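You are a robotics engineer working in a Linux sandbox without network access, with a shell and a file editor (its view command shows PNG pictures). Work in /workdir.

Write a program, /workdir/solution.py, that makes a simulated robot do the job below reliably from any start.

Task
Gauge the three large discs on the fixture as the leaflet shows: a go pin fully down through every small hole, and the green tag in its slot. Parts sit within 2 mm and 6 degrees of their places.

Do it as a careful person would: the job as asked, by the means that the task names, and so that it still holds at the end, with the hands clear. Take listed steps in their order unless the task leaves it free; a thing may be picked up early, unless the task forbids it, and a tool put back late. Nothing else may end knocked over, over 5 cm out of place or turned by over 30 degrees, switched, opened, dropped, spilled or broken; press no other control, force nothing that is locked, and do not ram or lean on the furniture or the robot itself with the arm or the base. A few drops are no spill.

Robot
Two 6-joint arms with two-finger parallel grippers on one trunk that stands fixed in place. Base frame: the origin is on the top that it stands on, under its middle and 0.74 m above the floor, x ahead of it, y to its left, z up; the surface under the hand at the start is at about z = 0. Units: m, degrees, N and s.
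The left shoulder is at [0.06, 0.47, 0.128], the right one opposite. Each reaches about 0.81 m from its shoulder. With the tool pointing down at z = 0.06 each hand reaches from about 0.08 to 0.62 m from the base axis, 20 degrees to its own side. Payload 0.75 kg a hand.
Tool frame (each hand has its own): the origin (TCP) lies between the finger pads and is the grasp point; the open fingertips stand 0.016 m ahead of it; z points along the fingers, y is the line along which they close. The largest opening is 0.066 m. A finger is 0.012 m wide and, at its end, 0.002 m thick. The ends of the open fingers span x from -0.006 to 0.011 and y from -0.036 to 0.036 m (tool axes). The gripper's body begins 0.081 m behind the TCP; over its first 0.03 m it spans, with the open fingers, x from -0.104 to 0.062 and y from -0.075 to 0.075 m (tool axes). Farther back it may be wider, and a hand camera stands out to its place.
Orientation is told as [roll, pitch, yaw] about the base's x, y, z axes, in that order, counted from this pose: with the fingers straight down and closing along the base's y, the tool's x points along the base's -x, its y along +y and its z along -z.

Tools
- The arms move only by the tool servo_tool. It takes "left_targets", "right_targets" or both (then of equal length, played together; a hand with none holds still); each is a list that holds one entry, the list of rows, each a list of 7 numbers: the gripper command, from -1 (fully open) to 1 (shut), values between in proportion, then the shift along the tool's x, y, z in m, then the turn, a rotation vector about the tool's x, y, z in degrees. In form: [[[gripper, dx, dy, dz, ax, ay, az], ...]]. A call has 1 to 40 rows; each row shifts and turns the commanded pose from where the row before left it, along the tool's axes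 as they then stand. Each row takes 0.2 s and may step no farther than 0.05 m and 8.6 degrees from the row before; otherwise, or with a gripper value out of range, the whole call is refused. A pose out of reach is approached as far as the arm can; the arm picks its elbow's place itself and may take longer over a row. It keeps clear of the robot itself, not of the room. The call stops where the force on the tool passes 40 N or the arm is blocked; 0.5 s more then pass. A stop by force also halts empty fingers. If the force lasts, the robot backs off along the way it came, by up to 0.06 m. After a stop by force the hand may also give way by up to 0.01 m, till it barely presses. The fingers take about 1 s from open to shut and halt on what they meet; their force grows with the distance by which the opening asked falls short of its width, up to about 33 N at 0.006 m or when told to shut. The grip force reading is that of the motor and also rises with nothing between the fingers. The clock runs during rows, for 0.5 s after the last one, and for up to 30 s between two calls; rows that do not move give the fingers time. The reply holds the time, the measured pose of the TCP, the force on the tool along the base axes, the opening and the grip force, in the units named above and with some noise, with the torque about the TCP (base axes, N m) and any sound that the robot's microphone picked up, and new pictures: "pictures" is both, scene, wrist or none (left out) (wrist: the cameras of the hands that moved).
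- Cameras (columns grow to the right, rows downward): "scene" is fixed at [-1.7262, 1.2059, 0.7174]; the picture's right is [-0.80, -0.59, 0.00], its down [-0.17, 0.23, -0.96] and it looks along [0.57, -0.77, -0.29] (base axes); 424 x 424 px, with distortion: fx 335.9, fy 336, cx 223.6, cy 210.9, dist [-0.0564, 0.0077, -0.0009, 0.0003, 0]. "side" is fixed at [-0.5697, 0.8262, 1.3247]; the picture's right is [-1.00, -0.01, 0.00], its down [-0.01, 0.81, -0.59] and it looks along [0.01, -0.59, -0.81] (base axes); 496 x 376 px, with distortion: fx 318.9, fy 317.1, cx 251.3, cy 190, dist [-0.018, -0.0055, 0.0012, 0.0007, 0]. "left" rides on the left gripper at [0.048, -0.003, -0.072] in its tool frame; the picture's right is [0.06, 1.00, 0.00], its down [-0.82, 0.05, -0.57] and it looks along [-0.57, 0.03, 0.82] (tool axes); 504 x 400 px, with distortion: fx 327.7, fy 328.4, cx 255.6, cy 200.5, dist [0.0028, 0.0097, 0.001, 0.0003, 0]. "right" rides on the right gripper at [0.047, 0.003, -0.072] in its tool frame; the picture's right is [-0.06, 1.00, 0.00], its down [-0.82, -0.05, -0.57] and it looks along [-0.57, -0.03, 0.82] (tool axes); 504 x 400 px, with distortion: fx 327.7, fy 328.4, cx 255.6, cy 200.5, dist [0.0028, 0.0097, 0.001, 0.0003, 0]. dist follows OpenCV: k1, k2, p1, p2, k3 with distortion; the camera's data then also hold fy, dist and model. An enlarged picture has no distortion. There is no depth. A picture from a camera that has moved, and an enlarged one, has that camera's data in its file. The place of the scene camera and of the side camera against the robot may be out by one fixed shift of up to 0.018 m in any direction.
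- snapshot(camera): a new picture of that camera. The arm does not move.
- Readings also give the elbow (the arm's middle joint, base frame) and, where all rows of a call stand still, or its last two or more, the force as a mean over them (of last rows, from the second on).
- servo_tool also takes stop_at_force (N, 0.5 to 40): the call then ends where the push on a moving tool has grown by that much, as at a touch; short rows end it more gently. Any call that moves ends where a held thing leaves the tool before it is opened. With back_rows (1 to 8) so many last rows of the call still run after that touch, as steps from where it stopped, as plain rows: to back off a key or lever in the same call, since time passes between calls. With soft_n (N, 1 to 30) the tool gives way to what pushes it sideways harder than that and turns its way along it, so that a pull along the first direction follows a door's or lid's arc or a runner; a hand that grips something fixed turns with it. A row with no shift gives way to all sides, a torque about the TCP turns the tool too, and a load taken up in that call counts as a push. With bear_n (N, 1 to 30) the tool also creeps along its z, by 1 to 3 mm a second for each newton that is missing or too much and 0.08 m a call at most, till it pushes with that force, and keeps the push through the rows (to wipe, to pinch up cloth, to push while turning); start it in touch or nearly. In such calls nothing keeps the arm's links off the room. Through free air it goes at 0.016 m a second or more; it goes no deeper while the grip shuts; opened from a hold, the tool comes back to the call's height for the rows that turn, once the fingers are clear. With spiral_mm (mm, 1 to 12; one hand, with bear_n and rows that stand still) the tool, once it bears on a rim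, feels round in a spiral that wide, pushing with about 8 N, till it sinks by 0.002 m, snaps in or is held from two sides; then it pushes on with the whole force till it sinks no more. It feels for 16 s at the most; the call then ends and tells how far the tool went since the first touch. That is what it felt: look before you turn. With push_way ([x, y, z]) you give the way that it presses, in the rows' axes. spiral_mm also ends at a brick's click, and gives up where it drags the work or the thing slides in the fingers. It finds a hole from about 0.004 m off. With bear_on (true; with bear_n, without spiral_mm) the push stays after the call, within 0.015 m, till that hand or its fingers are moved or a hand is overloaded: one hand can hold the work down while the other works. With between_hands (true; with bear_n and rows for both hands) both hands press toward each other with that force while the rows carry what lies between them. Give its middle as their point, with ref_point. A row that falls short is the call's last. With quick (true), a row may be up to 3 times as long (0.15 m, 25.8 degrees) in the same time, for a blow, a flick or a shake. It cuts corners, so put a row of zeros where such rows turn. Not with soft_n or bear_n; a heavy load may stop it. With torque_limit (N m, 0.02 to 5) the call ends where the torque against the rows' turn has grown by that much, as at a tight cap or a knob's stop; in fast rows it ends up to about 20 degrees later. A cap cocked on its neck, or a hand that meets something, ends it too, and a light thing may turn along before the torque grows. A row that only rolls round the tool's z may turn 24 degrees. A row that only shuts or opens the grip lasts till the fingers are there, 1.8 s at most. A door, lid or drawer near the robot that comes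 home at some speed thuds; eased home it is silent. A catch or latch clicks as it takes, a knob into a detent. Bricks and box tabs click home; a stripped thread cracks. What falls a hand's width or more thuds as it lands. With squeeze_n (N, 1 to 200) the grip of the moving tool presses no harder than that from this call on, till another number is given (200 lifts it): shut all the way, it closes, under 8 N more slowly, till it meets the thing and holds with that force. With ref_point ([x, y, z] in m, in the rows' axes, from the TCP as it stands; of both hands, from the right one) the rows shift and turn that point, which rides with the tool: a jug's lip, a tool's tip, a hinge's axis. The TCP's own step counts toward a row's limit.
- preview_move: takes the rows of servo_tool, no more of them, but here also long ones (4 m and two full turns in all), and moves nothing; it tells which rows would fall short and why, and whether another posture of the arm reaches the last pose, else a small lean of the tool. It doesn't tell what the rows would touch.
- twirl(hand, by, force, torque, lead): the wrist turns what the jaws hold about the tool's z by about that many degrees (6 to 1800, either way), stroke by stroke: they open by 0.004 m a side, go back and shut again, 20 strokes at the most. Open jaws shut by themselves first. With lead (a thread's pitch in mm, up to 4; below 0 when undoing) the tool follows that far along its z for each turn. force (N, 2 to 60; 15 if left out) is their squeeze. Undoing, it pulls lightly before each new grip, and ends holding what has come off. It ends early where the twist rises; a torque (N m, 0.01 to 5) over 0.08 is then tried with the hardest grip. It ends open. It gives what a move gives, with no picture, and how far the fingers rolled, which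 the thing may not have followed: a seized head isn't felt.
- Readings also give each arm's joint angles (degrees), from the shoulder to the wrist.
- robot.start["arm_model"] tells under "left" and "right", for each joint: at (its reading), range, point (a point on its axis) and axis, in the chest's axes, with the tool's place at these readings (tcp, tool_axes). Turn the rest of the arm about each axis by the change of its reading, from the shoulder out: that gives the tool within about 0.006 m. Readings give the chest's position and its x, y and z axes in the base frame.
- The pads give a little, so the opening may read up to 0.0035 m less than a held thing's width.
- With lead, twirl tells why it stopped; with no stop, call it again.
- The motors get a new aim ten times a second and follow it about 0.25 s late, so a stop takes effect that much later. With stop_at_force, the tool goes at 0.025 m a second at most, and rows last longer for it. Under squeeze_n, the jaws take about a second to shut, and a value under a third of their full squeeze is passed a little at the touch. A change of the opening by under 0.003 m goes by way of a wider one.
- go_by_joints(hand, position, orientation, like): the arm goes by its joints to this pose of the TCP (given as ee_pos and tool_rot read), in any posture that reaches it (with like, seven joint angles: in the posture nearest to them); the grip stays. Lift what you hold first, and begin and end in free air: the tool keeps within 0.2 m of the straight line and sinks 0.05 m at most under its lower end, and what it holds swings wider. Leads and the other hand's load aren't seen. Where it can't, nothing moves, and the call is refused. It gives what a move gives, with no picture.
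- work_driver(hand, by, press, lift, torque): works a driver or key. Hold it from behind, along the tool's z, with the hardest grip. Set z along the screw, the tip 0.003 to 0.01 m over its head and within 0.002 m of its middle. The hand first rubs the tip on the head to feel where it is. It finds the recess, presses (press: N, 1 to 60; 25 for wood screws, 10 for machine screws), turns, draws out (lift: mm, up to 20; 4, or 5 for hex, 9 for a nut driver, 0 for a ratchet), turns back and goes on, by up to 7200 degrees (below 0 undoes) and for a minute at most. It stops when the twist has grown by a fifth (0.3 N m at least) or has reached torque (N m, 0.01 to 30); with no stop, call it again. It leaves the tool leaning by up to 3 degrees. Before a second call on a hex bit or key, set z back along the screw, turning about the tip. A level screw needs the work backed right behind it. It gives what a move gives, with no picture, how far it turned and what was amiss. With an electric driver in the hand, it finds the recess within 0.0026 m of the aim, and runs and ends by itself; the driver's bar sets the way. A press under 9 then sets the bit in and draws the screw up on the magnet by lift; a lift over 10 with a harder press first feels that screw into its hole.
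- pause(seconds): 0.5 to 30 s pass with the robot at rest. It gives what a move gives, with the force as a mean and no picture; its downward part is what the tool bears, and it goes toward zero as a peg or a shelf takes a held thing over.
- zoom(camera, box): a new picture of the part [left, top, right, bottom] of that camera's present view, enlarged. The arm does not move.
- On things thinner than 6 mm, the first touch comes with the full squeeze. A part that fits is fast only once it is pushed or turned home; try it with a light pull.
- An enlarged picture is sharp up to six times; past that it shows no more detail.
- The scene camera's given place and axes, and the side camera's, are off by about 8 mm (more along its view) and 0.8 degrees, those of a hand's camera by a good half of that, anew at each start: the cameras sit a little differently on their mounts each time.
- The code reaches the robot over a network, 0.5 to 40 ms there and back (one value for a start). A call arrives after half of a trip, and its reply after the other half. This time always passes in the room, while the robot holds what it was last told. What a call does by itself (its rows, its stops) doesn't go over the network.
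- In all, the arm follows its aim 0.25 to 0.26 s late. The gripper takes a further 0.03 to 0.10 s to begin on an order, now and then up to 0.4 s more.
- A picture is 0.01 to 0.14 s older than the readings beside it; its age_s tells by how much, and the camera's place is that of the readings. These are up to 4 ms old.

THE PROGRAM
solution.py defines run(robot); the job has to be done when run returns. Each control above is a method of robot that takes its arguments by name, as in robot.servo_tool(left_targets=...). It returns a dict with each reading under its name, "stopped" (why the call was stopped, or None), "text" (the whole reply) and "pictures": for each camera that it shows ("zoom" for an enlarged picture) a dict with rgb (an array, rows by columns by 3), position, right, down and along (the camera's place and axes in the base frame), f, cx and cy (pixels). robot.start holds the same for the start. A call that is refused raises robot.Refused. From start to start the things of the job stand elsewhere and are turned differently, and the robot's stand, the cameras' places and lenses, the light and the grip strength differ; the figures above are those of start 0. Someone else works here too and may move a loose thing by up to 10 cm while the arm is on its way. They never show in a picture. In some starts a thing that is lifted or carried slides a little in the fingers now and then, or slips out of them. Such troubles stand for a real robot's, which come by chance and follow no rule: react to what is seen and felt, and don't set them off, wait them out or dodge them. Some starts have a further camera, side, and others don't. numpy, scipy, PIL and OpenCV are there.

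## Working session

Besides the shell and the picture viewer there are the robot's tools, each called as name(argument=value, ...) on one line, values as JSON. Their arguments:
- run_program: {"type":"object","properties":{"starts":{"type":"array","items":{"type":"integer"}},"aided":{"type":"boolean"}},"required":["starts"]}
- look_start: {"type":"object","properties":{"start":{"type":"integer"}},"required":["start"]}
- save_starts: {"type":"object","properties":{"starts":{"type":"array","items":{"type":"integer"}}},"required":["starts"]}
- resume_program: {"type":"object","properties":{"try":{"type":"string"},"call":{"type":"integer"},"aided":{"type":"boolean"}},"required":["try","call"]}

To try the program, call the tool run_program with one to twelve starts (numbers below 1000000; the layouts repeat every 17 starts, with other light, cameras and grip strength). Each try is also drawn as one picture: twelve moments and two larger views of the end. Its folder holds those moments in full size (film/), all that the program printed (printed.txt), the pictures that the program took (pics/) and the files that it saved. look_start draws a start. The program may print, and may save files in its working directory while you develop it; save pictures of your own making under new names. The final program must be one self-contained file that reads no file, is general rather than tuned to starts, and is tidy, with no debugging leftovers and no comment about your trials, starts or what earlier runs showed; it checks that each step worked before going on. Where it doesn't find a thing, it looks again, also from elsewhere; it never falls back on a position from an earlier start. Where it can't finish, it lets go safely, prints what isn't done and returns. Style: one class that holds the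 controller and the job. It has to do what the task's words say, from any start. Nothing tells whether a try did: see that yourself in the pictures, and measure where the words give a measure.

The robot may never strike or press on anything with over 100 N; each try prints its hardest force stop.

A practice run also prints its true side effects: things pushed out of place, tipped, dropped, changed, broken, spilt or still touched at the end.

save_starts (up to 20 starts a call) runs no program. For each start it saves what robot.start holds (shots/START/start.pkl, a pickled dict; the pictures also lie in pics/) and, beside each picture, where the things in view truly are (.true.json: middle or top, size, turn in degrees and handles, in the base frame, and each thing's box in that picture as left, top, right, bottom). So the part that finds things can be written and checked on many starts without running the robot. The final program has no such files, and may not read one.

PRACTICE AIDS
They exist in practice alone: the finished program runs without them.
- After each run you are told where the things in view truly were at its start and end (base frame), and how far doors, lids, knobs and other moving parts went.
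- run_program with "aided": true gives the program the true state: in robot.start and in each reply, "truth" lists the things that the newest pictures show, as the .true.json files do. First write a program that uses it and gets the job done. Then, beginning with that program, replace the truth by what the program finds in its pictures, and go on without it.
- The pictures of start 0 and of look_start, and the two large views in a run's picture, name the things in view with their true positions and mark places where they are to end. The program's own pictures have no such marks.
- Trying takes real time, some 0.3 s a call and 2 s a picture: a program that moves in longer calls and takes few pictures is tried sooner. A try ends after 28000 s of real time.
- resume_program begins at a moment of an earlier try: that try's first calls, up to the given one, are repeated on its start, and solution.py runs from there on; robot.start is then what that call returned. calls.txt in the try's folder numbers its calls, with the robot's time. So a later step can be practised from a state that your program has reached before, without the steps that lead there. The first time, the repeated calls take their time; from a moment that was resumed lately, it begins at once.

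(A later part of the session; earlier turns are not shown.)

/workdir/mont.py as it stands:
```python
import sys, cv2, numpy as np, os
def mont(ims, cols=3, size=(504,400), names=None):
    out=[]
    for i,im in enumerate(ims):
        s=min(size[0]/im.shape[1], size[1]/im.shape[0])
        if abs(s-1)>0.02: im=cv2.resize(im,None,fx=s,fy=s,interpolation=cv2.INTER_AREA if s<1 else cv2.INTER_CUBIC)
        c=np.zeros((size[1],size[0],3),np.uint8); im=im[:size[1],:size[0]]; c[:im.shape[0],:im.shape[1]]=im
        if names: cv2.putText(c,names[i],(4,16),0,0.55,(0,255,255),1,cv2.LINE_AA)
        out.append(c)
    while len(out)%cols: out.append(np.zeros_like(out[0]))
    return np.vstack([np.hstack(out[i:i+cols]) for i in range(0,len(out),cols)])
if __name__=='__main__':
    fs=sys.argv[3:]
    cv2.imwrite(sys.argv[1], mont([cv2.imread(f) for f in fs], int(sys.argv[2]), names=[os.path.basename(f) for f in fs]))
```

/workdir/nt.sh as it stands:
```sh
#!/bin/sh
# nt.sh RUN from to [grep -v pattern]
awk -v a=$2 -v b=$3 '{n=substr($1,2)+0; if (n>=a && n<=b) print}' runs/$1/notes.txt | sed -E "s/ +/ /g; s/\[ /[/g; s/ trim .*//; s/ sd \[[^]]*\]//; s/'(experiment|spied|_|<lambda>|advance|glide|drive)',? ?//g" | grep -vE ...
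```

run_program(starts=[21,55,200,201,202,203,204,205,206,207,208,209])

```text
start 21: the program ran to its end; ended at 611 s after 499 calls; force stops 0; side effects: none; picture: runs/021_start21/film.png
truly, at the start (base frame, m): gauged tag middle [0.251, 0.26, 0.041], turned -94.0 degrees; large flange disc middle [0.181, 0.343, 0.027], turned -42.0 degrees; large flange disc middle [0.176, 0.264, 0.027], turned 21.0 degrees; large flange disc middle [0.256, 0.338, 0.027], turned -86.0 degrees; leaflet middle [0.495, 0.11, 0.133], turned -97.0 degrees; gauge fixture middle [0.308, 0.04, 0.02], turned -90.0 degrees; pin rack middle [0.183, -0.244, 0.009], turned -125.0 degrees; disc stand middle [0.214, 0.301, 0.016], turned -94.0 degrees
truly, at the end (base frame, m): gauged tag middle [0.318, -0.073, 0.048], turned -90.0 degrees; large flange disc middle [0.308, 0.07, 0.035], turned -120.0 degrees; go pin middle [0.3, -0.023, 0.044], turned -161.0 degrees; large flange disc middle [0.308, -0.01, 0.035], turned 0.0 degrees; go pin middle [0.324, -0.01, 0.044], turned -102.0 degrees; large flange disc middle [0.308, 0.15, 0.035], turned -120.0 degrees; disc stand middle [0.214, 0.301, 0.016], turned -94.0 degrees; pin rack middle [0.185, -0.244, 0.009], turned -123.0 degrees; gearbox cover middle [0.283, 0.685, 0.008], turned -86.0 degrees; thumb nut middle [0.378, 0.655, 0.008], turned -90.0 degrees; thumb nut middle [0.378, 0.72, 0.008], turned -90.0 degrees; leaflet middle [0.495, 0.11, 0.133], turned -97.0 degrees; gauge fixture middle [0.308, 0.04, 0.02], turned -90.0 degrees
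Done: three discs, nine pins and the tag are seated.
tries [3, 2, 2, 2, 3, 2, 2, 2, 3, 2, 2, 2, 2]
calls 499 pictures 116 time 611.0

start 55: the program ran to its end; ended at 606 s after 503 calls; force stops 0; side effects: none; picture: runs/021_start55/film.png
truly, at the start (base frame, m): gauged tag middle [0.251, 0.26, 0.041], turned -94.0 degrees; large flange disc middle [0.181, 0.344, 0.027], turned -42.0 degrees; large flange disc middle [0.176, 0.264, 0.027], turned 21.0 degrees; large flange disc middle [0.256, 0.338, 0.027], turned -86.0 degrees; leaflet middle [0.495, 0.11, 0.133], turned -97.0 degrees; gauge fixture middle [0.308, 0.04, 0.02], turned -90.0 degrees; pin rack middle [0.183, -0.244, 0.009], turned -125.0 degrees; disc stand middle [0.213, 0.301, 0.016], turned -94.0 degrees
truly, at the end (base frame, m): gauged tag middle [0.318, -0.072, 0.048], turned -90.0 degrees; large flange disc middle [0.308, 0.07, 0.035], turned -120.0 degrees; go pin middle [0.3, -0.023, 0.044], turned -90.0 degrees; large flange disc middle [0.308, -0.01, 0.035], turned 0.0 degrees; go pin middle [0.324, -0.01, 0.044], turned -130.0 degrees; large flange disc middle [0.308, 0.15, 0.035], turned -120.0 degrees; disc stand middle [0.213, 0.301, 0.016], turned -94.0 degrees; pin rack middle [0.185, -0.244, 0.009], turned -124.0 degrees; gearbox cover middle [0.283, 0.685, 0.008], turned -86.0 degrees; thumb nut middle [0.378, 0.655, 0.008], turned -90.0 degrees; thumb nut middle [0.378, 0.72, 0.008], turned -90.0 degrees; leaflet middle [0.495, 0.11, 0.133], turned -97.0 degrees; gauge fixture middle [0.308, 0.04, 0.02], turned -90.0 degrees
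Done: three discs, nine pins and the tag are seated.
tries [3, 2, 2, 2, 3, 2, 2, 2, 3, 2, 2, 2, 2]
calls 503 pictures 116 time 606.2

start 200: the program ran to its end; ended at 646 s after 526 calls; force stops 0; side effects: none; picture: runs/021_start200/film.png
truly, at the start (base frame, m): gauged tag middle [0.23, 0.218, 0.041], turned -84.0 degrees; large flange disc middle [0.147, 0.287, 0.027], turned -32.0 degrees; go pin middle [0.251, -0.322, 0.03], turned -94.0 degrees; large flange disc middle [0.156, 0.208, 0.027], turned 31.0 degrees; go pin middle [0.287, -0.325, 0.03], turned -94.0 degrees; large flange disc middle [0.222, 0.295, 0.027], turned -76.0 degrees; go pin middle [0.323, -0.328, 0.03], turned -94.0 degrees; leaflet middle [0.478, 0.038, 0.133], turned -102.0 degrees; gauge fixture middle [0.258, -0.06, 0.02], turned -90.0 degrees; pin rack middle [0.285, -0.361, 0.009], turned -94.0 degrees; disc stand middle [0.187, 0.251, 0.016], turned -84.0 degrees
truly, at the end (base frame, m): gauged tag middle [0.268, -0.172, 0.048], turned -90.0 degrees; go pin middle [0.25, -0.016, 0.044], turned -19.0 degrees; go pin middle [0.274, 0.05, 0.044], turned -29.0 degrees; go pin middle [0.25, 0.064, 0.044], turned -59.0 degrees; large flange disc middle [0.258, -0.11, 0.035], turned 0.0 degrees; go pin middle [0.25, -0.096, 0.044], turned -18.0 degrees; go pin middle [0.274, -0.03, 0.044], turned -11.0 degrees; large flange disc middle [0.258, 0.05, 0.035], turned -120.0 degrees; go pin middle [0.25, -0.123, 0.044], turned -19.0 degrees; go pin middle [0.274, -0.11, 0.044], turned -63.0 degrees; pin rack middle [0.286, -0.361, 0.009], turned -95.0 degrees; disc stand middle [0.187, 0.25, 0.016], turned -84.0 degrees; gearbox cover middle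 [0.233, 0.585, 0.008], turned -86.0 degrees; thumb nut middle [0.328, 0.555, 0.008], turned -90.0 degrees; thumb nut middle [0.328, 0.62, 0.008], turned -90.0 degrees; ring gear middle [0.228, 0.73, 0.009], turned -84.0 degrees
Done: three discs, nine pins and the tag are seated.
tries [3, 2, 2, 2, 3, 2, 2, 2, 3, 2, 2, 2, 3]
calls 526 pictures 120 time 646.1

start 201: the program ran to its end; ended at 1029 s after 302 calls; force stops 0; side effects: none; picture: runs/021_start201/film.png
truly, at the start (base frame, m): gauged tag middle [0.256, 0.317, 0.041], turned -99.0 degrees; large flange disc middle [0.193, 0.405, 0.027], turned -47.0 degrees; large flange disc middle [0.181, 0.326, 0.027], turned 16.0 degrees; large flange disc middle [0.267, 0.394, 0.027], turned -91.0 degrees; go pin middle [0.3, -0.219, 0.03], turned -95.0 degrees; go pin middle [0.297, -0.254, 0.03], turned -95.0 degrees; go pin middle [0.293, -0.29, 0.03], turned -95.0 degrees; leaflet middle [0.437, 0.062, 0.133], turned -88.0 degrees; pin rack middle [0.261, -0.251, 0.009], turned -95.0 degrees; gauge fixture middle [0.158, 0.04, 0.02], turned -90.0 degrees; disc stand middle [0.222, 0.36, 0.016], turned -99.0 degrees
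truly, at the end (base frame, m): gauged tag middle [0.256, 0.317, 0.041], turned -99.0 degrees; large flange disc middle [0.181, 0.393, 0.025], turned -62.0 degrees; go pin middle [0.15, 0.164, 0.044], turned -1.0 degrees; large flange disc middle [0.181, 0.326, 0.027], turned 16.0 degrees; go pin middle [0.261, -0.251, 0.03], turned -95.0 degrees; go pin middle [0.174, 0.15, 0.044], turned -81.0 degrees; large flange disc middle [0.158, 0.15, 0.035], turned -120.0 degrees; go pin middle [0.3, -0.219, 0.03], turned -95.0 degrees; go pin middle [0.297, -0.255, 0.03], turned -95.0 degrees; go pin middle [0.293, -0.29, 0.03], turned -95.0 degrees; disc stand middle [0.222, 0.36, 0.016], turned -99.0 degrees; pin rack middle [0.261, -0.251, 0.009], turned -95.0 degrees; thumb nut middle [0.228, 0.655, 0.008], turned -90.0 degrees; gearbox cover middle [0.133, 0.685, 0.008], turned -86.0 degrees; thumb nut middle [0.228, 0.72, 0.008], turned -90.0 degrees; gauge fixture middle [0.158, 0.04, 0.02], turned -90.0 degrees
Stopped: disc 2 could not be seated. Not done: disc 2, pin 4, pin 5, pin 6, disc 3, pin 7, pin 8, pin 9, tag 1.
tries [3, 2, 2, 2, 30, 0, 0, 0, 0, 0, 0, 0, 0]
calls 302 pictures 104 time 1029.4

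start 202: the program ran to its end; ended at 607 s after 504 calls; force stops 0; side effects: none; picture: runs/021_start202/film.png
truly, at the start (base frame, m): gauged tag middle [0.232, 0.272, 0.041], turned -86.0 degrees; large flange disc middle [0.151, 0.345, 0.027], turned -34.0 degrees; large flange disc middle [0.157, 0.265, 0.027], turned 29.0 degrees; large flange disc middle [0.226, 0.35, 0.027], turned -78.0 degrees; leaflet middle [0.461, -0.048, 0.133], turned -80.0 degrees; gauge fixture middle [0.258, -0.01, 0.02], turned -90.0 degrees; pin rack middle [0.152, -0.237, 0.009], turned -92.0 degrees; disc stand middle [0.189, 0.307, 0.016], turned -86.0 degrees
truly, at the end (base frame, m): gauged tag middle [0.268, -0.123, 0.048], turned -90.0 degrees; large flange disc middle [0.258, 0.02, 0.035], turned 0.0 degrees; large flange disc middle [0.258, -0.06, 0.035], turned 0.0 degrees; go pin middle [0.274, -0.06, 0.044], turned 1.0 degrees; large flange disc middle [0.258, 0.1, 0.035], turned -120.0 degrees; go pin middle [0.25, -0.074, 0.044], turned -71.0 degrees; disc stand middle [0.19, 0.306, 0.016], turned -86.0 degrees; pin rack middle [0.154, -0.238, 0.009], turned -91.0 degrees; thumb nut middle [0.328, 0.605, 0.008], turned -90.0 degrees; gearbox cover middle [0.233, 0.635, 0.008], turned -86.0 degrees; thumb nut middle [0.328, 0.67, 0.008], turned -90.0 degrees; ring gear middle [0.228, 0.78, 0.009], turned -84.0 degrees; ring gear middle [0.328, 0.78, 0.009], turned -98.0 degrees; gauge fixture middle [0.258, -0.01, 0.02], turned -90.0 degrees
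Done: three discs, nine pins and the tag are seated.
tries [3, 2, 2, 2, 3, 2, 2, 2, 3, 2, 2, 2, 2]
calls 504 pictures 116 time 607.1

start 203: the program ran to its end; ended at 598 s after 492 calls; force stops 0; side effects: none; picture: runs/021_start203/film.png
truly, at the start (base frame, m): gauged tag middle [0.111, 0.266, 0.041], turned -67.0 degrees; large flange disc middle [0.012, 0.309, 0.027], turned -15.0 degrees; large flange disc middle [0.043, 0.235, 0.027], turned 48.0 degrees; large flange disc middle [0.081, 0.338, 0.027], turned -59.0 degrees; leaflet middle [0.396, -0.018, 0.133], turned -99.0 degrees; gauge fixture middle [0.108, -0.01, 0.02], turned -90.0 degrees; pin rack middle [0.089, -0.273, 0.009], turned -116.0 degrees; disc stand middle [0.059, 0.285, 0.016], turned -67.0 degrees
truly, at the end (base frame, m): gauged tag middle [0.118, -0.123, 0.048], turned -90.0 degrees; large flange disc middle [0.108, 0.02, 0.035], turned 0.0 degrees; go pin middle [0.1, -0.073, 0.044], turned -80.0 degrees; large flange disc middle [0.108, -0.06, 0.035], turned 120.0 degrees; go pin middle [0.124, -0.06, 0.044], turned -140.0 degrees; large flange disc middle [0.108, 0.1, 0.035], turned 0.0 degrees; pin rack middle [0.091, -0.272, 0.009], turned -115.0 degrees; disc stand middle [0.06, 0.286, 0.016], turned -67.0 degrees; gearbox cover middle [0.083, 0.635, 0.008], turned -86.0 degrees; ring gear middle [0.178, 0.78, 0.009], turned -98.0 degrees; ring gear middle [0.078, 0.78, 0.009], turned -84.0 degrees; leaflet middle [0.396, -0.018, 0.133], turned -99.0 degrees
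Done: three discs, nine pins and the tag are seated.
tries [3, 2, 2, 2, 3, 2, 2, 2, 3, 2, 2, 2, 2]
calls 492 pictures 116 time 597.8

start 204: the program ran to its end; ended at 678 s after 527 calls; force stops 0; side effects: none; picture: runs/021_start204/film.png
truly, at the start (base frame, m): gauged tag middle [0.199, 0.208, 0.041], turned -102.0 degrees; large flange disc middle [0.142, 0.3, 0.027], turned -50.0 degrees; go pin middle [0.177, -0.358, 0.03], turned -124.0 degrees; large flange disc middle [0.125, 0.221, 0.027], turned 13.0 degrees; go pin middle [0.207, -0.378, 0.03], turned -124.0 degrees; go pin middle [0.277, -0.339, 0.03], turned -124.0 degrees; go pin middle [0.257, -0.369, 0.03], turned -124.0 degrees; go pin middle [0.236, -0.399, 0.03], turned -124.0 degrees; leaflet middle [0.463, -0.185, 0.133], turned -92.0 degrees; pin rack middle [0.227, -0.348, 0.009], turned -124.0 degrees; gauge fixture middle [0.208, -0.06, 0.02], turned -90.0 degrees; gearbox cover middle [0.183, 0.585, 0.008], turned -86.0 degrees; ring gear middle [0.278, 0.73, 0.009], turned -98.0 degrees; disc stand middle [0.168, 0.253, 0.016], turned -102.0 degrees
truly, at the end (base frame, m): gauged tag middle [0.218, -0.173, 0.048], turned -90.0 degrees; go pin middle [0.224, -0.11, 0.044], turned -11.0 degrees; go pin middle [0.2, -0.123, 0.044], turned -110.0 degrees; pin rack middle [0.228, -0.348, 0.009], turned -125.0 degrees; disc stand middle [0.168, 0.253, 0.016], turned -102.0 degrees; leaflet middle [0.463, -0.185, 0.133], turned -92.0 degrees; ring gear middle [0.178, 0.73, 0.009], turned -84.0 degrees; ring gear middle [0.278, 0.73, 0.009], turned -98.0 degrees; gauge fixture middle [0.208, -0.06, 0.02], turned -90.0 degrees
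Done: three discs, nine pins and the tag are seated.
tries [3, 2, 2, 2, 3, 2, 2, 2, 3, 2, 2, 2, 2]
calls 527 pictures 116 time 677.7

start 205: the program ran to its end; ended at 618 s after 506 calls; force stops 0; side effects: none; picture: runs/021_start205/film.png
truly, at the start (base frame, m): gauged tag middle [0.31, 0.251, 0.041], turned -76.0 degrees; large flange disc middle [0.219, 0.308, 0.027], turned -24.0 degrees; go pin middle [0.248, -0.256, 0.03], turned -68.0 degrees; go pin middle [0.261, -0.289, 0.03], turned -68.0 degrees; go pin middle [0.275, -0.322, 0.03], turned -68.0 degrees; large flange disc middle [0.238, 0.231, 0.027], turned 39.0 degrees; go pin middle [0.282, -0.242, 0.03], turned -68.0 degrees; go pin middle [0.295, -0.276, 0.03], turned -68.0 degrees; go pin middle [0.308, -0.309, 0.03], turned -68.0 degrees; large flange disc middle [0.291, 0.327, 0.027], turned -68.0 degrees; go pin middle [0.315, -0.229, 0.03], turned -68.0 degrees; go pin middle [0.328, -0.263, 0.03], turned -68.0 degrees; go pin middle [0.342, -0.296, 0.03], turned -68.0 degrees; leaflet middle [0.513, -0.001, 0.133], turned -95.0 degrees; gauge fixture middle [0.258, -0.01, 0.02], turned -90.0 degrees; pin rack middle [0.295, -0.276, 0.009], turned -68.0 degrees
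truly, at the end (base frame, m): gauged tag middle [0.268, -0.123, 0.048], turned -90.0 degrees; large flange disc middle [0.258, 0.02, 0.035], turned 0.0 degrees; go pin middle [0.25, 0.086, 0.044], turned -9.0 degrees; go pin middle [0.274, 0.1, 0.044], turned -38.0 degrees; go pin middle [0.25, 0.114, 0.044], turned -49.0 degrees; large flange disc middle [0.258, -0.06, 0.035], turned 0.0 degrees; go pin middle [0.25, 0.007, 0.044], turned -20.0 degrees; go pin middle [0.274, 0.02, 0.044], turned -40.0 degrees; go pin middle [0.25, 0.034, 0.044], turned -49.0 degrees; large flange disc middle [0.258, 0.1, 0.035], turned -120.0 degrees; go pin middle [0.25, -0.073, 0.044], turned -20.0 degrees; go pin middle [0.274, -0.06, 0.044], turned -19.0 degrees; go pin middle [0.25, -0.046, 0.044], turned -48.0 degrees; disc stand middle [0.262, 0.278, 0.016], turned -76.0 degrees; pin rack middle [0.295, -0.276, 0.009], turned -68.0 degrees; ring gear middle [0.228, 0.78, 0.009], turned -84.0 degrees
Done: three discs, nine pins and the tag are seated.
tries [3, 2, 2, 2, 3, 2, 2, 2, 3, 2, 2, 2, 2]
calls 506 pictures 116 time 618.0

start 206: the program ran to its end; ended at 728 s after 559 calls; force stops 0; side effects: none; picture: runs/021_start206/film.png
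truly, at the start (base frame, m): gauged tag middle [0.338, 0.274, 0.041], turned -80.0 degrees; large flange disc middle [0.25, 0.338, 0.027], turned -28.0 degrees; large flange disc middle [0.265, 0.259, 0.027], turned 35.0 degrees; large flange disc middle [0.324, 0.351, 0.027], turned -72.0 degrees; gauge fixture middle [0.308, -0.01, 0.02], turned -90.0 degrees; leaflet middle [0.564, 0.083, 0.133], turned -92.0 degrees; pin rack middle [0.206, -0.269, 0.009], turned -98.0 degrees; disc stand middle [0.292, 0.305, 0.016], turned -80.0 degrees
truly, at the end (base frame, m): gauged tag middle [0.318, -0.124, 0.048], turned -90.0 degrees; large flange disc middle [0.308, 0.02, 0.035], turned -120.0 degrees; large flange disc middle [0.308, -0.06, 0.035], turned 0.0 degrees; large flange disc middle [0.308, 0.1, 0.035], turned -120.0 degrees; go pin middle [0.3, -0.074, 0.044], turned -50.0 degrees; pin rack middle [0.207, -0.269, 0.009], turned -99.0 degrees; disc stand middle [0.292, 0.305, 0.016], turned -80.0 degrees; gearbox cover middle [0.283, 0.635, 0.008], turned -86.0 degrees; ring gear middle [0.278, 0.78, 0.009], turned -84.0 degrees; gauge fixture middle [0.308, -0.01, 0.02], turned -90.0 degrees; ring gear middle [0.378, 0.78, 0.009], turned -98.0 degrees
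Done: three discs, nine pins and the tag are seated.
tries [3, 2, 2, 2, 3, 2, 2, 2, 7, 2, 2, 2, 3]
calls 559 pictures 133 time 728.3

start 207: the program ran to its end; ended at 662 s after 532 calls; force stops 0; side effects: none; picture: runs/021_start207/film.png
truly, at the start (base frame, m): gauged tag middle [0.259, 0.24, 0.041], turned -84.0 degrees; large flange disc middle [0.177, 0.311, 0.027], turned -32.0 degrees; large flange disc middle [0.185, 0.231, 0.027], turned 31.0 degrees; large flange disc middle [0.252, 0.318, 0.027], turned -76.0 degrees; go pin middle [0.367, -0.286, 0.03], turned -99.0 degrees; go pin middle [0.362, -0.322, 0.03], turned -99.0 degrees; go pin middle [0.356, -0.357, 0.03], turned -99.0 degrees; leaflet middle [0.489, 0.081, 0.133], turned -80.0 degrees; pin rack middle [0.326, -0.316, 0.009], turned -99.0 degrees; gauge fixture middle [0.258, -0.01, 0.02], turned -90.0 degrees; disc stand middle [0.216, 0.274, 0.016], turned -84.0 degrees
truly, at the end (base frame, m): gauged tag middle [0.268, -0.123, 0.048], turned -90.0 degrees; large flange disc middle [0.258, 0.02, 0.035], turned 0.0 degrees; large flange disc middle [0.258, -0.06, 0.035], turned 0.0 degrees; large flange disc middle [0.258, 0.1, 0.035], turned -120.0 degrees; go pin middle [0.25, -0.074, 0.044], turned -44.0 degrees; go pin middle [0.274, -0.06, 0.044], turned -60.0 degrees; go pin middle [0.25, 0.007, 0.044], turned -69.0 degrees; disc stand middle [0.216, 0.274, 0.016], turned -85.0 degrees; pin rack middle [0.326, -0.316, 0.009], turned -99.0 degrees; gearbox cover middle [0.233, 0.635, 0.008], turned -86.0 degrees; ring gear middle [0.228, 0.78, 0.009], turned -84.0 degrees; gauge fixture middle [0.258, -0.01, 0.02], turned -90.0 degrees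; ring gear middle [0.328, 0.78, 0.009], turned -98.0 degrees; leaflet middle [0.489, 0.081, 0.133], turned -80.0 degrees
Done: three discs, nine pins and the tag are seated.
tries [3, 2, 2, 2, 3, 2, 2, 2, 3, 2, 2, 2, 3]
calls 532 pictures 120 time 661.9

start 208: the program ran to its end; ended at 574 s after 491 calls; force stops 0; side effects: none; picture: runs/021_start208/film.png
truly, at the start (base frame, m): gauged tag middle [0.251, 0.26, 0.041], turned -94.0 degrees; large flange disc middle [0.181, 0.344, 0.027], turned -42.0 degrees; large flange disc middle [0.176, 0.264, 0.027], turned 21.0 degrees; large flange disc middle [0.256, 0.338, 0.027], turned -86.0 degrees; leaflet middle [0.495, 0.11, 0.133], turned -97.0 degrees; gauge fixture middle [0.308, 0.04, 0.02], turned -90.0 degrees; pin rack middle [0.183, -0.244, 0.009], turned -125.0 degrees; disc stand middle [0.213, 0.301, 0.016], turned -94.0 degrees
truly, at the end (base frame, m): gauged tag middle [0.318, -0.073, 0.048], turned -90.0 degrees; large flange disc middle [0.308, 0.07, 0.035], turned -120.0 degrees; go pin middle [0.3, -0.023, 0.044], turned -150.0 degrees; large flange disc middle [0.308, -0.01, 0.035], turned 0.0 degrees; large flange disc middle [0.308, 0.15, 0.035], turned -120.0 degrees; disc stand middle [0.213, 0.301, 0.016], turned -94.0 degrees; pin rack middle [0.185, -0.245, 0.009], turned -124.0 degrees; gearbox cover middle [0.283, 0.685, 0.008], turned -86.0 degrees; thumb nut middle [0.378, 0.655, 0.008], turned -90.0 degrees; thumb nut middle [0.378, 0.72, 0.008], turned -90.0 degrees; leaflet middle [0.495, 0.11, 0.133], turned -97.0 degrees; gauge fixture middle [0.308, 0.04, 0.02], turned -90.0 degrees
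Done: three discs, nine pins and the tag are seated.
tries [3, 2, 2, 2, 3, 2, 2, 2, 3, 2, 2, 2, 3]
calls 491 pictures 120 time 574.3

start 209: the program ran to its end; ended at 679 s after 559 calls; force stops 0; side effects: none; picture: runs/021_start209/film.png
truly, at the start (base frame, m): gauged tag middle [0.294, 0.259, 0.041], turned -83.0 degrees; large flange disc middle [0.21, 0.328, 0.027], turned -31.0 degrees; go pin middle [0.303, -0.257, 0.03], turned -99.0 degrees; go pin middle [0.297, -0.292, 0.03], turned -99.0 degrees; go pin middle [0.291, -0.328, 0.03], turned -99.0 degrees; large flange disc middle [0.219, 0.248, 0.027], turned 32.0 degrees; go pin middle [0.338, -0.263, 0.03], turned -99.0 degrees; go pin middle [0.332, -0.298, 0.03], turned -99.0 degrees; go pin middle [0.327, -0.334, 0.03], turned -99.0 degrees; large flange disc middle [0.284, 0.337, 0.027], turned -75.0 degrees; go pin middle [0.374, -0.269, 0.03], turned -99.0 degrees; go pin middle [0.368, -0.304, 0.03], turned -99.0 degrees; go pin middle [0.362, -0.34, 0.03], turned -99.0 degrees; gauge fixture middle [0.308, -0.01, 0.02], turned -90.0 degrees; leaflet middle [0.566, 0.0, 0.133], turned -99.0 degrees; pin rack middle [0.332, -0.298, 0.009], turned -99.0 degrees
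truly, at the end (base frame, m): gauged tag middle [0.318, -0.123, 0.048], turned -90.0 degrees; large flange disc middle [0.308, 0.02, 0.035], turned -120.0 degrees; large flange disc middle [0.308, -0.06, 0.035], turned 0.0 degrees; large flange disc middle [0.308, 0.1, 0.035], turned -120.0 degrees; go pin middle [0.3, -0.073, 0.044], turned -21.0 degrees; go pin middle [0.324, -0.06, 0.044], turned -60.0 degrees; disc stand middle [0.249, 0.292, 0.016], turned -83.0 degrees; pin rack middle [0.333, -0.298, 0.009], turned -100.0 degrees; gearbox cover middle [0.283, 0.635, 0.008], turned -86.0 degrees; thumb nut middle [0.378, 0.605, 0.008], turned -90.0 degrees; thumb nut middle [0.378, 0.67, 0.008], turned -90.0 degrees; ring gear middle [0.278, 0.78, 0.009], turned -84.0 degrees; gauge fixture middle [0.308, -0.01, 0.02], turned -90.0 degrees
Done: three discs, nine pins and the tag are seated.
tries [3, 2, 2, 2, 3, 2, 2, 2, 3, 2, 2, 2, 5]
calls 559 pictures 128 time 678.8
```

```bash
cd /workdir && grep -n "===== disc 2" runs/021_start201/notes.txt | head -2; W=220 ./nt.sh 021_start201 170 250 "settle True" | head -70
```

```text
103:[174 p40] ===== disc 2 from stand t 231.3
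107:[177 p41] ===== disc 2 from stand t 239.9
[172 p39] ease (0.0 -0.0 -26.0 F3) (-0.2 0.5 -12.9 F-6) (-0.1 0.7 -4.2 F-6) (-0.1 1.0 0.7 F-6)
[174 p40] see right fixture 308 0.95 innov [0.2 -0.2 0.5 -0.1 -0.6 -0.9] at [152.4 40. 0.4]
[174 p40] measure pin 3 True 65 [0.96 0.66 0.6 0.54] 0.96 [0.1 0.3 -0.3 0. -0.5 -120. ]
[174 p40] ===== disc 2 from stand t 231.3
[175 p40] PLAN left disc cost 1.15 lean -10.0 heading -37.78 q [28. -19. 150. -2. 59. -8.] strain 0.19 gap 11.43
[177 p41] see left stand 448 0.93 innov [-0. -0.9 -0.1 0.1 0.2 -0.9] at [221.3 361.5 -8.7]
[177 p41] measure disc 2 True 157 [0.64 0.71 0.65 0.72] 1.0 [-34.7 40. 22.9 0.1 0.4 -38. ]
[177 p41] ===== disc 2 from stand t 239.9
[177 p41] PLAN left disc cost 0.68 lean -10.0 heading -26.66 q [26. -18. 150. -0. 59. -0.] strain 0.14 gap 10.55
[179 p42] see left stand 483 0.92 innov [-0.3 -0.1 -0.3 0.1 0.1 -0. ] at [221. 361.6 -8.7]
[183 p43] see left stand 356 0.95 innov [0.3 0. 0.5 -0.1 0. 0.1] at [221.5 361.6 -8.6]
[186 p43] ease (-0.7 -0.5 17.8 F2) (-1.0 -0.5 10.5 F5) (-0.8 -0.2 2.8 F5) (0.5 -0.7 -1.4 F5)
[187 p43] fingers 0 42.8 31.9
[188 p44] see left stand 205 0.89 innov [0.2 0.2 0. -0.1 0. 0.2] at [221.7 361.4 -8.3]
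[190 p44] ease (0.0 -0.0 -13.0 F5) (-0.4 0.1 -4.6 F-7) (0.1 0.1 0.7 F-8)
[190 p44] ===== disc 2 from left t 256.6
[191 p44] STOPPED ['work', 'put', 'insert', 'travel', 'move', ] stopped in row 8 (left hand): the held thing left the tool; the commanded pose is now the measured one
[192 p44] ease (0.0 -0.0 -6.0 F-0) (-2.7 4.0 1.2 F-7)
[192 p44] ===== disc 2 from None t 259.8
[192 p44] SEARCH disc 2
[194 p45] see left stand 457 0.88 innov [-0.6 0.9 -0.5 0.3 0. -0.3] at [220.4 360.8 -8.8]
[194 p45] stray 4427 0.66 [180.8 393.7 18.5] tilt 35 way -141
[197 p47] see left stand 452 0.87 innov [0.6 -0.9 -0.2 -0.2 0.1 -0.1] at [221.1 361.6 -8.6]
[197 p47] stray 315 0.7 [180.8 394.3 24.3] tilt 36 way -140
[197 p47] PLAN left disc cost 5.87 lean -5.0 heading -42.91 q [77. -13. 155. -32. 64. 55.] strain 0.71 gap -3.15
[197 p47] PLAN right disc cost 105.3 lean 20.0 heading -142.64 q [85. 72. 11. -10. 84. -132.] strain 51.71 gap 6.63
[197 p47] ===== disc 2 from stand t 279.7
[197 p47] PLAN left disc cost 5.87 lean -5.0 heading -42.91 q [77. -13. 155. -32. 64. 55.] strain 0.71 gap -3.15
[198 p47] TEXT ['work', 'pick', 'travel', 'move', ] left hand out of reach, approached as far as the arm can: row 12 (row 12: the arm would meet the robot's body; short by 0.022 m and 0.0 degrees)
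[198 p47] ===== disc 2 from None t 307.5
[198 p47] SEARCH disc 2
[200 p48] see left stand 430 0.87 innov [-0.4 0.5 -0.3 -0. 0. 0. ] at [220.6 361.5 -8.6]
[200 p48] stray 4339 0.65 [180.8 394. 18. ] tilt 35 way -141
[203 p50] see left stand 450 0.86 innov [0.4 -0.3 -0.4 -0.1 0.1 -0. ] at [220.6 361.9 -8.5]
[203 p50] stray 315 0.67 [180.2 394.6 24.4] tilt 36 way -140
[203 p50] PLAN left disc cost 6.47 lean 40.0 heading -168.88 q [40. -11. 146. -5. 66. -124.] strain 0.86 gap 0.25
[203 p50] PLAN right disc cost 105.3 lean 20.0 heading -142.67 q [85. 72. 11. -10. 84. -132.] strain 51.71 gap 6.65
[203 p50] ===== disc 2 from stand t 327.7
[203 p50] PLAN left disc cost 6.47 lean 40.0 heading -168.88 q [40. -11. 146. -5. 66. -124.] strain 0.86 gap 0.25
[206 p52] see left stand 156 0.97 innov [0.1 -0. 0.1 0.6 0.2 -0. ] at [220.6 362.3 -8.4]
[206 p52] stray 1 0.62 [179.8 394.8 24.4] tilt 36 way -140 moved [0. 0.5 0.1 0.4 -0.1 0. ]
[207 p52] TEXT ['work', 'pick', 'move', ] left hand out of reach, approached as far as the arm can: row 2 (row 2: the arm would meet the robot's body; short by 0.01 m and 0.0 degrees)
[207 p52] ===== disc 2 from None t 362.5
[207 p52] SEARCH disc 2
[209 p53] see left stand 421 0.86 innov [-0.2 0.8 -0.2 0.1 -0.1 -0.1] at [220.1 361.7 -8.5]
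[209 p53] stray 4451 0.66 [180.3 394.1 18.7] tilt 35 way -140
[212 p55] see left stand 450 0.87 innov [0.5 -0.9 0.2 -0. 0. -0. ] at [220.9 362.1 -8.5]
[212 p55] stray 315 0.7 [180.5 394.7 24.4] tilt 36 way -140
[212 p55] PLAN left disc cost 7.7 lean -25.0 heading -78.99 q [74. 7. 145. -28. 76. 27.] strain 0.42 gap -2.96
[212 p55] PLAN right disc cost 105.33 lean 20.0 heading -142.56 q [85. 72. 11. -10. 84. -132.] strain 51.71 gap 6.67
[212 p55] ===== disc 2 from stand t 384.4
[212 p55] PLAN left disc cost 7.7 lean -25.0 heading -78.99 q [74. 7. 145. -28. 76. 27.] strain 0.42 gap -2.96
[213 p55] TEXT ['work', 'pick', 'travel', 'move', ] left hand out of reach, approached as far as the arm can: row 12 (row 12: the arm would meet the robot's body; short by 0.024 m and 0.0 degrees)
[213 p55] ===== disc 2 from None t 417.1
[213 p55] SEARCH disc 2
[215 p56] see left stand 418 0.85 innov [-0.1 0.4 0. 0. -0.1 0. ] at [220.6 361.8 -8.4]
[215 p56] stray 4303 0.64 [180.7 394.2 18.6] tilt 35 way -141
[218 p58] see left stand 445 0.86 innov [0.1 -0.6 -0.3 0. 0.1 -0.1] at [220.7 362.3 -8.5]
[218 p58] stray 315 0.7 [180.3 395. 24.2] tilt 36 way -140
[218 p58] PLAN left disc cost 7.99 lean 50.0 heading -160.0 q [28. -11. 145. 4. 67. -132.] strain 0.9 gap 3.29
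[218 p58] PLAN right disc cost 105.35 lean 20.0 heading -142.59 q [85. 72. 11. -10. 84. -132.] strain 51.71 gap 6.68
[218 p58] ===== disc 2 from stand t 438.8
[218 p58] PLAN left disc cost 7.99 lean 50.0 heading -160.0 q [28. -11. 145. 4. 67. -132.] strain 0.9 gap 3.29
[221 p60] see left stand 187 0.98 innov [0.2 -0. 0.5 0.8 0.1 0.1] at [220.7 362.8 -8.2]
[221 p60] stray 1 0.0 [179.4 395. 23.8] tilt 36 way -139 moved [-0.4 -1. 0.2 -0.4 0.4 -0.1]
[221 p60] ===== disc 2 from None t 469.6
[221 p60] SEARCH disc 2
[223 p61] see left stand 389 0.86 innov [-0.3 0.3 -0. 0.2 -0.2 -0.2] at [220.2 362.5 -8.4]
[223 p61] stray 4232 0.61 [180.3 394.7 17.8] tilt 35 way -140
[226 p63] see left stand 441 0.86 innov [0.6 -0.1 -0.1 -0. 0.1 -0. ] at [220.5 362.4 -8.4]
```

```bash
cd /workdir && W=220 ./nt.sh 021_start201 226 310 "settle True|see |=====|SEARCH|right disc|stray [0-9][0-9]" | uniq -f2; python3 show.py 021_start201 3 1.1 45 46 47 51 52 60; W=220 ./nt.sh 021_start206 340 420 "settle True|see " | head -50
```

```text
[226 p63] PLAN left disc cost 8.77 lean -25.0 heading 11.28 q [53. -17. 151. -16. 62. 72.] strain 1.96 gap 0.7
[229 p65] stray 1 0.72 [180.2 394.8 25. ] tilt 37 way -139 moved [0.2 0.5 0.5 0.4 0.8 0.1]
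[230 p65] TEXT ['work', 'pick', 'move', ] left hand out of reach, approached as far as the arm can: row 2 (row 2: the arm would meet the robot's body; short by 0.013 m and 0.0 degrees)
[235 p68] PLAN left disc cost 9.61 lean -5.0 heading -42.63 q [77. -13. 155. -32. 64. 56.] strain 0.72 gap -3.21
[236 p68] TEXT ['work', 'pick', 'travel', 'move', ] left hand out of reach, approached as far as the arm can: row 12 (row 12: the arm would meet the robot's body; short by 0.024 m and 0.0 degrees)
[241 p71] PLAN left disc cost 9.59 lean 35.0 heading -168.67 q [45. -14. 148. -8. 64. -119.] strain 1.28 gap 0.4
[244 p73] stray 1 0.61 [179.5 395.3 24.1] tilt 36 way -139 moved [0.1 0.6 -0.2 0.5 -0. -0.1]
[245 p73] TEXT ['work', 'pick', 'move', ] left hand out of reach, approached as far as the arm can: row 2 (row 2: the arm would meet the robot's body; short by 0.014 m and 0.0 degrees)
[250 p76] PLAN left disc cost 10.07 lean 25.0 heading 79.87 q [82. 8. 146. -31. 78. -165.] strain 2.72 gap -1.01
[253 p78] stray 1 0.77 [179.6 395.6 24.5] tilt 36 way -139 moved [-0.6 -0.1 0.3 -0.1 0.4 0.2]
[254 p78] TEXT ['work', 'pick', 'move', ] left hand out of reach, approached as far as the arm can: row 2 (row 2: the arm would meet the robot's body; short by 0.025 m and 0.0 degrees)
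[259 p81] PLAN left disc cost 10.93 lean -55.0 heading 20.06 q [24. -7. 143. 6. 69. 43.] strain 0.46 gap 3.95
[262 p83] stray 1 0.77 [180.3 394.9 24.5] tilt 36 way -140 moved [0.4 0.4 0.1 -0.2 -0. 0. ]
[263 p83] TEXT ['work', 'pick', 'move', ] left hand out of reach, approached as far as the arm can: row 2 (row 2: the arm would meet the robot's body; short by 0.015 m and 0.0 degrees)
[268 p86] PLAN left disc cost 11.34 lean -20.0 heading -79.02 q [76. 2. 147. -29. 73. 27.] strain 0.68 gap -3.02
[269 p86] TEXT ['work', 'pick', 'travel', 'move', ] left hand out of reach, approached as far as the arm can: row 12 (row 12: the arm would meet the robot's body; short by 0.024 m and 0.0 degrees)
[274 p89] PLAN left disc cost 11.43 lean 50.0 heading -159.9 q [28. -11. 145. 4. 67. -132.] strain 0.89 gap 3.26
[277 p91] stray 1 0.0 [179.3 394.9 24. ] tilt 36 way -139 moved [-0.6 0.4 0.3 0.4 0.2 -0. ]
[282 p94] PLAN left disc cost 12.29 lean -80.0 heading 36.7 q [-2. 3. 144. 23. 74. 22.] strain 0.94 gap 7.59
[285 p96] stray 1 0.63 [180. 395.1 24.3] tilt 36 way -140 moved [0.2 0.1 0. -0.3 0. -0.1]
[286 p96] TEXT ['work', 'pick', 'move', ] left hand out of reach, approached as far as the arm can: row 2 (row 2: the arm would meet the robot's body; short by 0.024 m and 0.0 degrees)
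[291 p99] PLAN left disc cost 12.46 lean 25.0 heading 79.85 q [82. 8. 146. -31. 78. -165.] strain 2.74 gap -1.04
[294 p101] stray 1 0.78 [179.7 395.8 24.4] tilt 36 way -139 moved [-0.6 0.1 0.1 -0.1 0.3 0.1]
[295 p101] TEXT ['work', 'pick', 'move', ] left hand out of reach, approached as far as the arm can: row 2 (row 2: the arm would meet the robot's body; short by 0.024 m and 0.0 degrees)
[300 p104] PLAN left disc cost 12.93 lean -5.0 heading -42.7 q [77. -13. 155. -32. 64. 55.] strain 0.74 gap -3.1
[342 p85] stray 1 0.6 [264.5 239.3 26.1] tilt 38 way -99 moved [0.5 0.5 -0.5 -0. 0.1 0.1]
[348 p85] ease (-0.4 0.6 22.5 F3) (-0.8 1.6 18.4 F4) (-0.7 0.6 13.6 F4) (-0.6 0.2 9.9 F4) (-0.8 -0.3 6.0 F5) (-0.4 -1.0 1.6 F4) (-0.3 -1.4 0.6 F13)
[349 p85] fingers 0 42.9 24.1
[351 p87] stray 1 0.56 [262.9 237.5 24.7] tilt 35 way -99 moved [-2.6 -1. 0.1 -2. 1.9 2.2]
[353 p87] ease (0.0 -0.1 -13.0 F6) (1.4 3.4 -4.9 F-8) (1.5 1.9 1.5 F-8)
[353 p87] ===== disc 3 from left t 474.8
[356 p89] held disc 1 null 264 9 1.98 best 264 9 1.98 moved [0. 0.1 -0.1 0.9 0.1 -2.6] foot [4.8 -0.1 10.9] w 42.9
[361 p91] held disc 1 null 259 14 2.05 best 259 14 2.05 moved [0.1 0.1 -0.2 0.9 0. -2.6] foot [4.8 -0.1 10.8] w 42.9
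[374 p91] ease (-0.7 0.8 12.0 F3) (-0.9 0.9 10.6 F2) (0.3 -0.2 9.3 F3) (0.4 -0.7 7.8 F9) (0.7 -1.2 7.9 F8) (0.7 -1.1 7.8 F14)
[376 p91] ease (-0.0 0.0 -6.6 F14) (-0.9 0.6 -1.8 F-7) (-0.7 -0.1 1.2 F-6)
[376 p91] ===== disc 3 from left t 507.2
[379 p93] held disc 1 null 268 5 2.0 best 268 5 2.0 moved [0. 0.1 -0.2 0.9 0.1 -2.6] foot [4.8 -0.1 10.8] w 42.9
[385 p95] held disc 1 null 260 13 2.01 best 260 13 2.01 moved [0.1 0.1 -0.2 0.9 0. -2.6] foot [4.8 -0.1 10.8] w 42.9
[395 p95] ease (0.2 -0.3 13.7 F2) (0.2 -0.1 12.6 F3) (-0.0 0.9 8.2 F3) (0.0 0.2 6.1 F3) (0.1 -0.3 3.1 F3) (0.1 0.0 1.0 F8) (0.1 -0.1 1.0 F9) (0.1 -0.1 0.9 F13)
[396 p95] fingers 56.0 56.0 0.0
[397 p95] ease (-0.0 0.0 -12.0 F-0) (-1.7 -0.3 0.0 F-5)
[400 p97] measure disc 3 True 291 [0.94 0.94 0.94 0.67] 0.94 [0. -0. 0.1 -0.4 0.3 0.1]
[400 p97] ===== pin 7 from rack t 534.7
[401 p97] PLAN right pin cost 0.38 lean 20.0 heading 31.1 q [75. -14. 145. -23. 37. 61.] strain 0.05 gap 14.93
[410 p99] ease (1.4 0.9 30.4 F2) (0.6 -0.6 22.1 F5) (0.2 -0.8 12.9 F4) (-0.1 0.7 5.9 F4) (-0.4 1.2 -0.6 F4)
[411 p99] fingers 0 10.6 23.8
[414 p100] ease (0.0 -0.0 -13.0 F7) (0.3 -1.0 -6.1 F-7) (1.0 -0.3 1.2 F-7)
[414 p100] ===== pin 7 from right t 555.0
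[417 p102] held pin 1 null 96 6 0.63 best 96 6 0.63 moved [0.1 -0. -0.3 0.1 -0.4 -0.1] foot [15.3 -0.1 40.7] w 10.6
```

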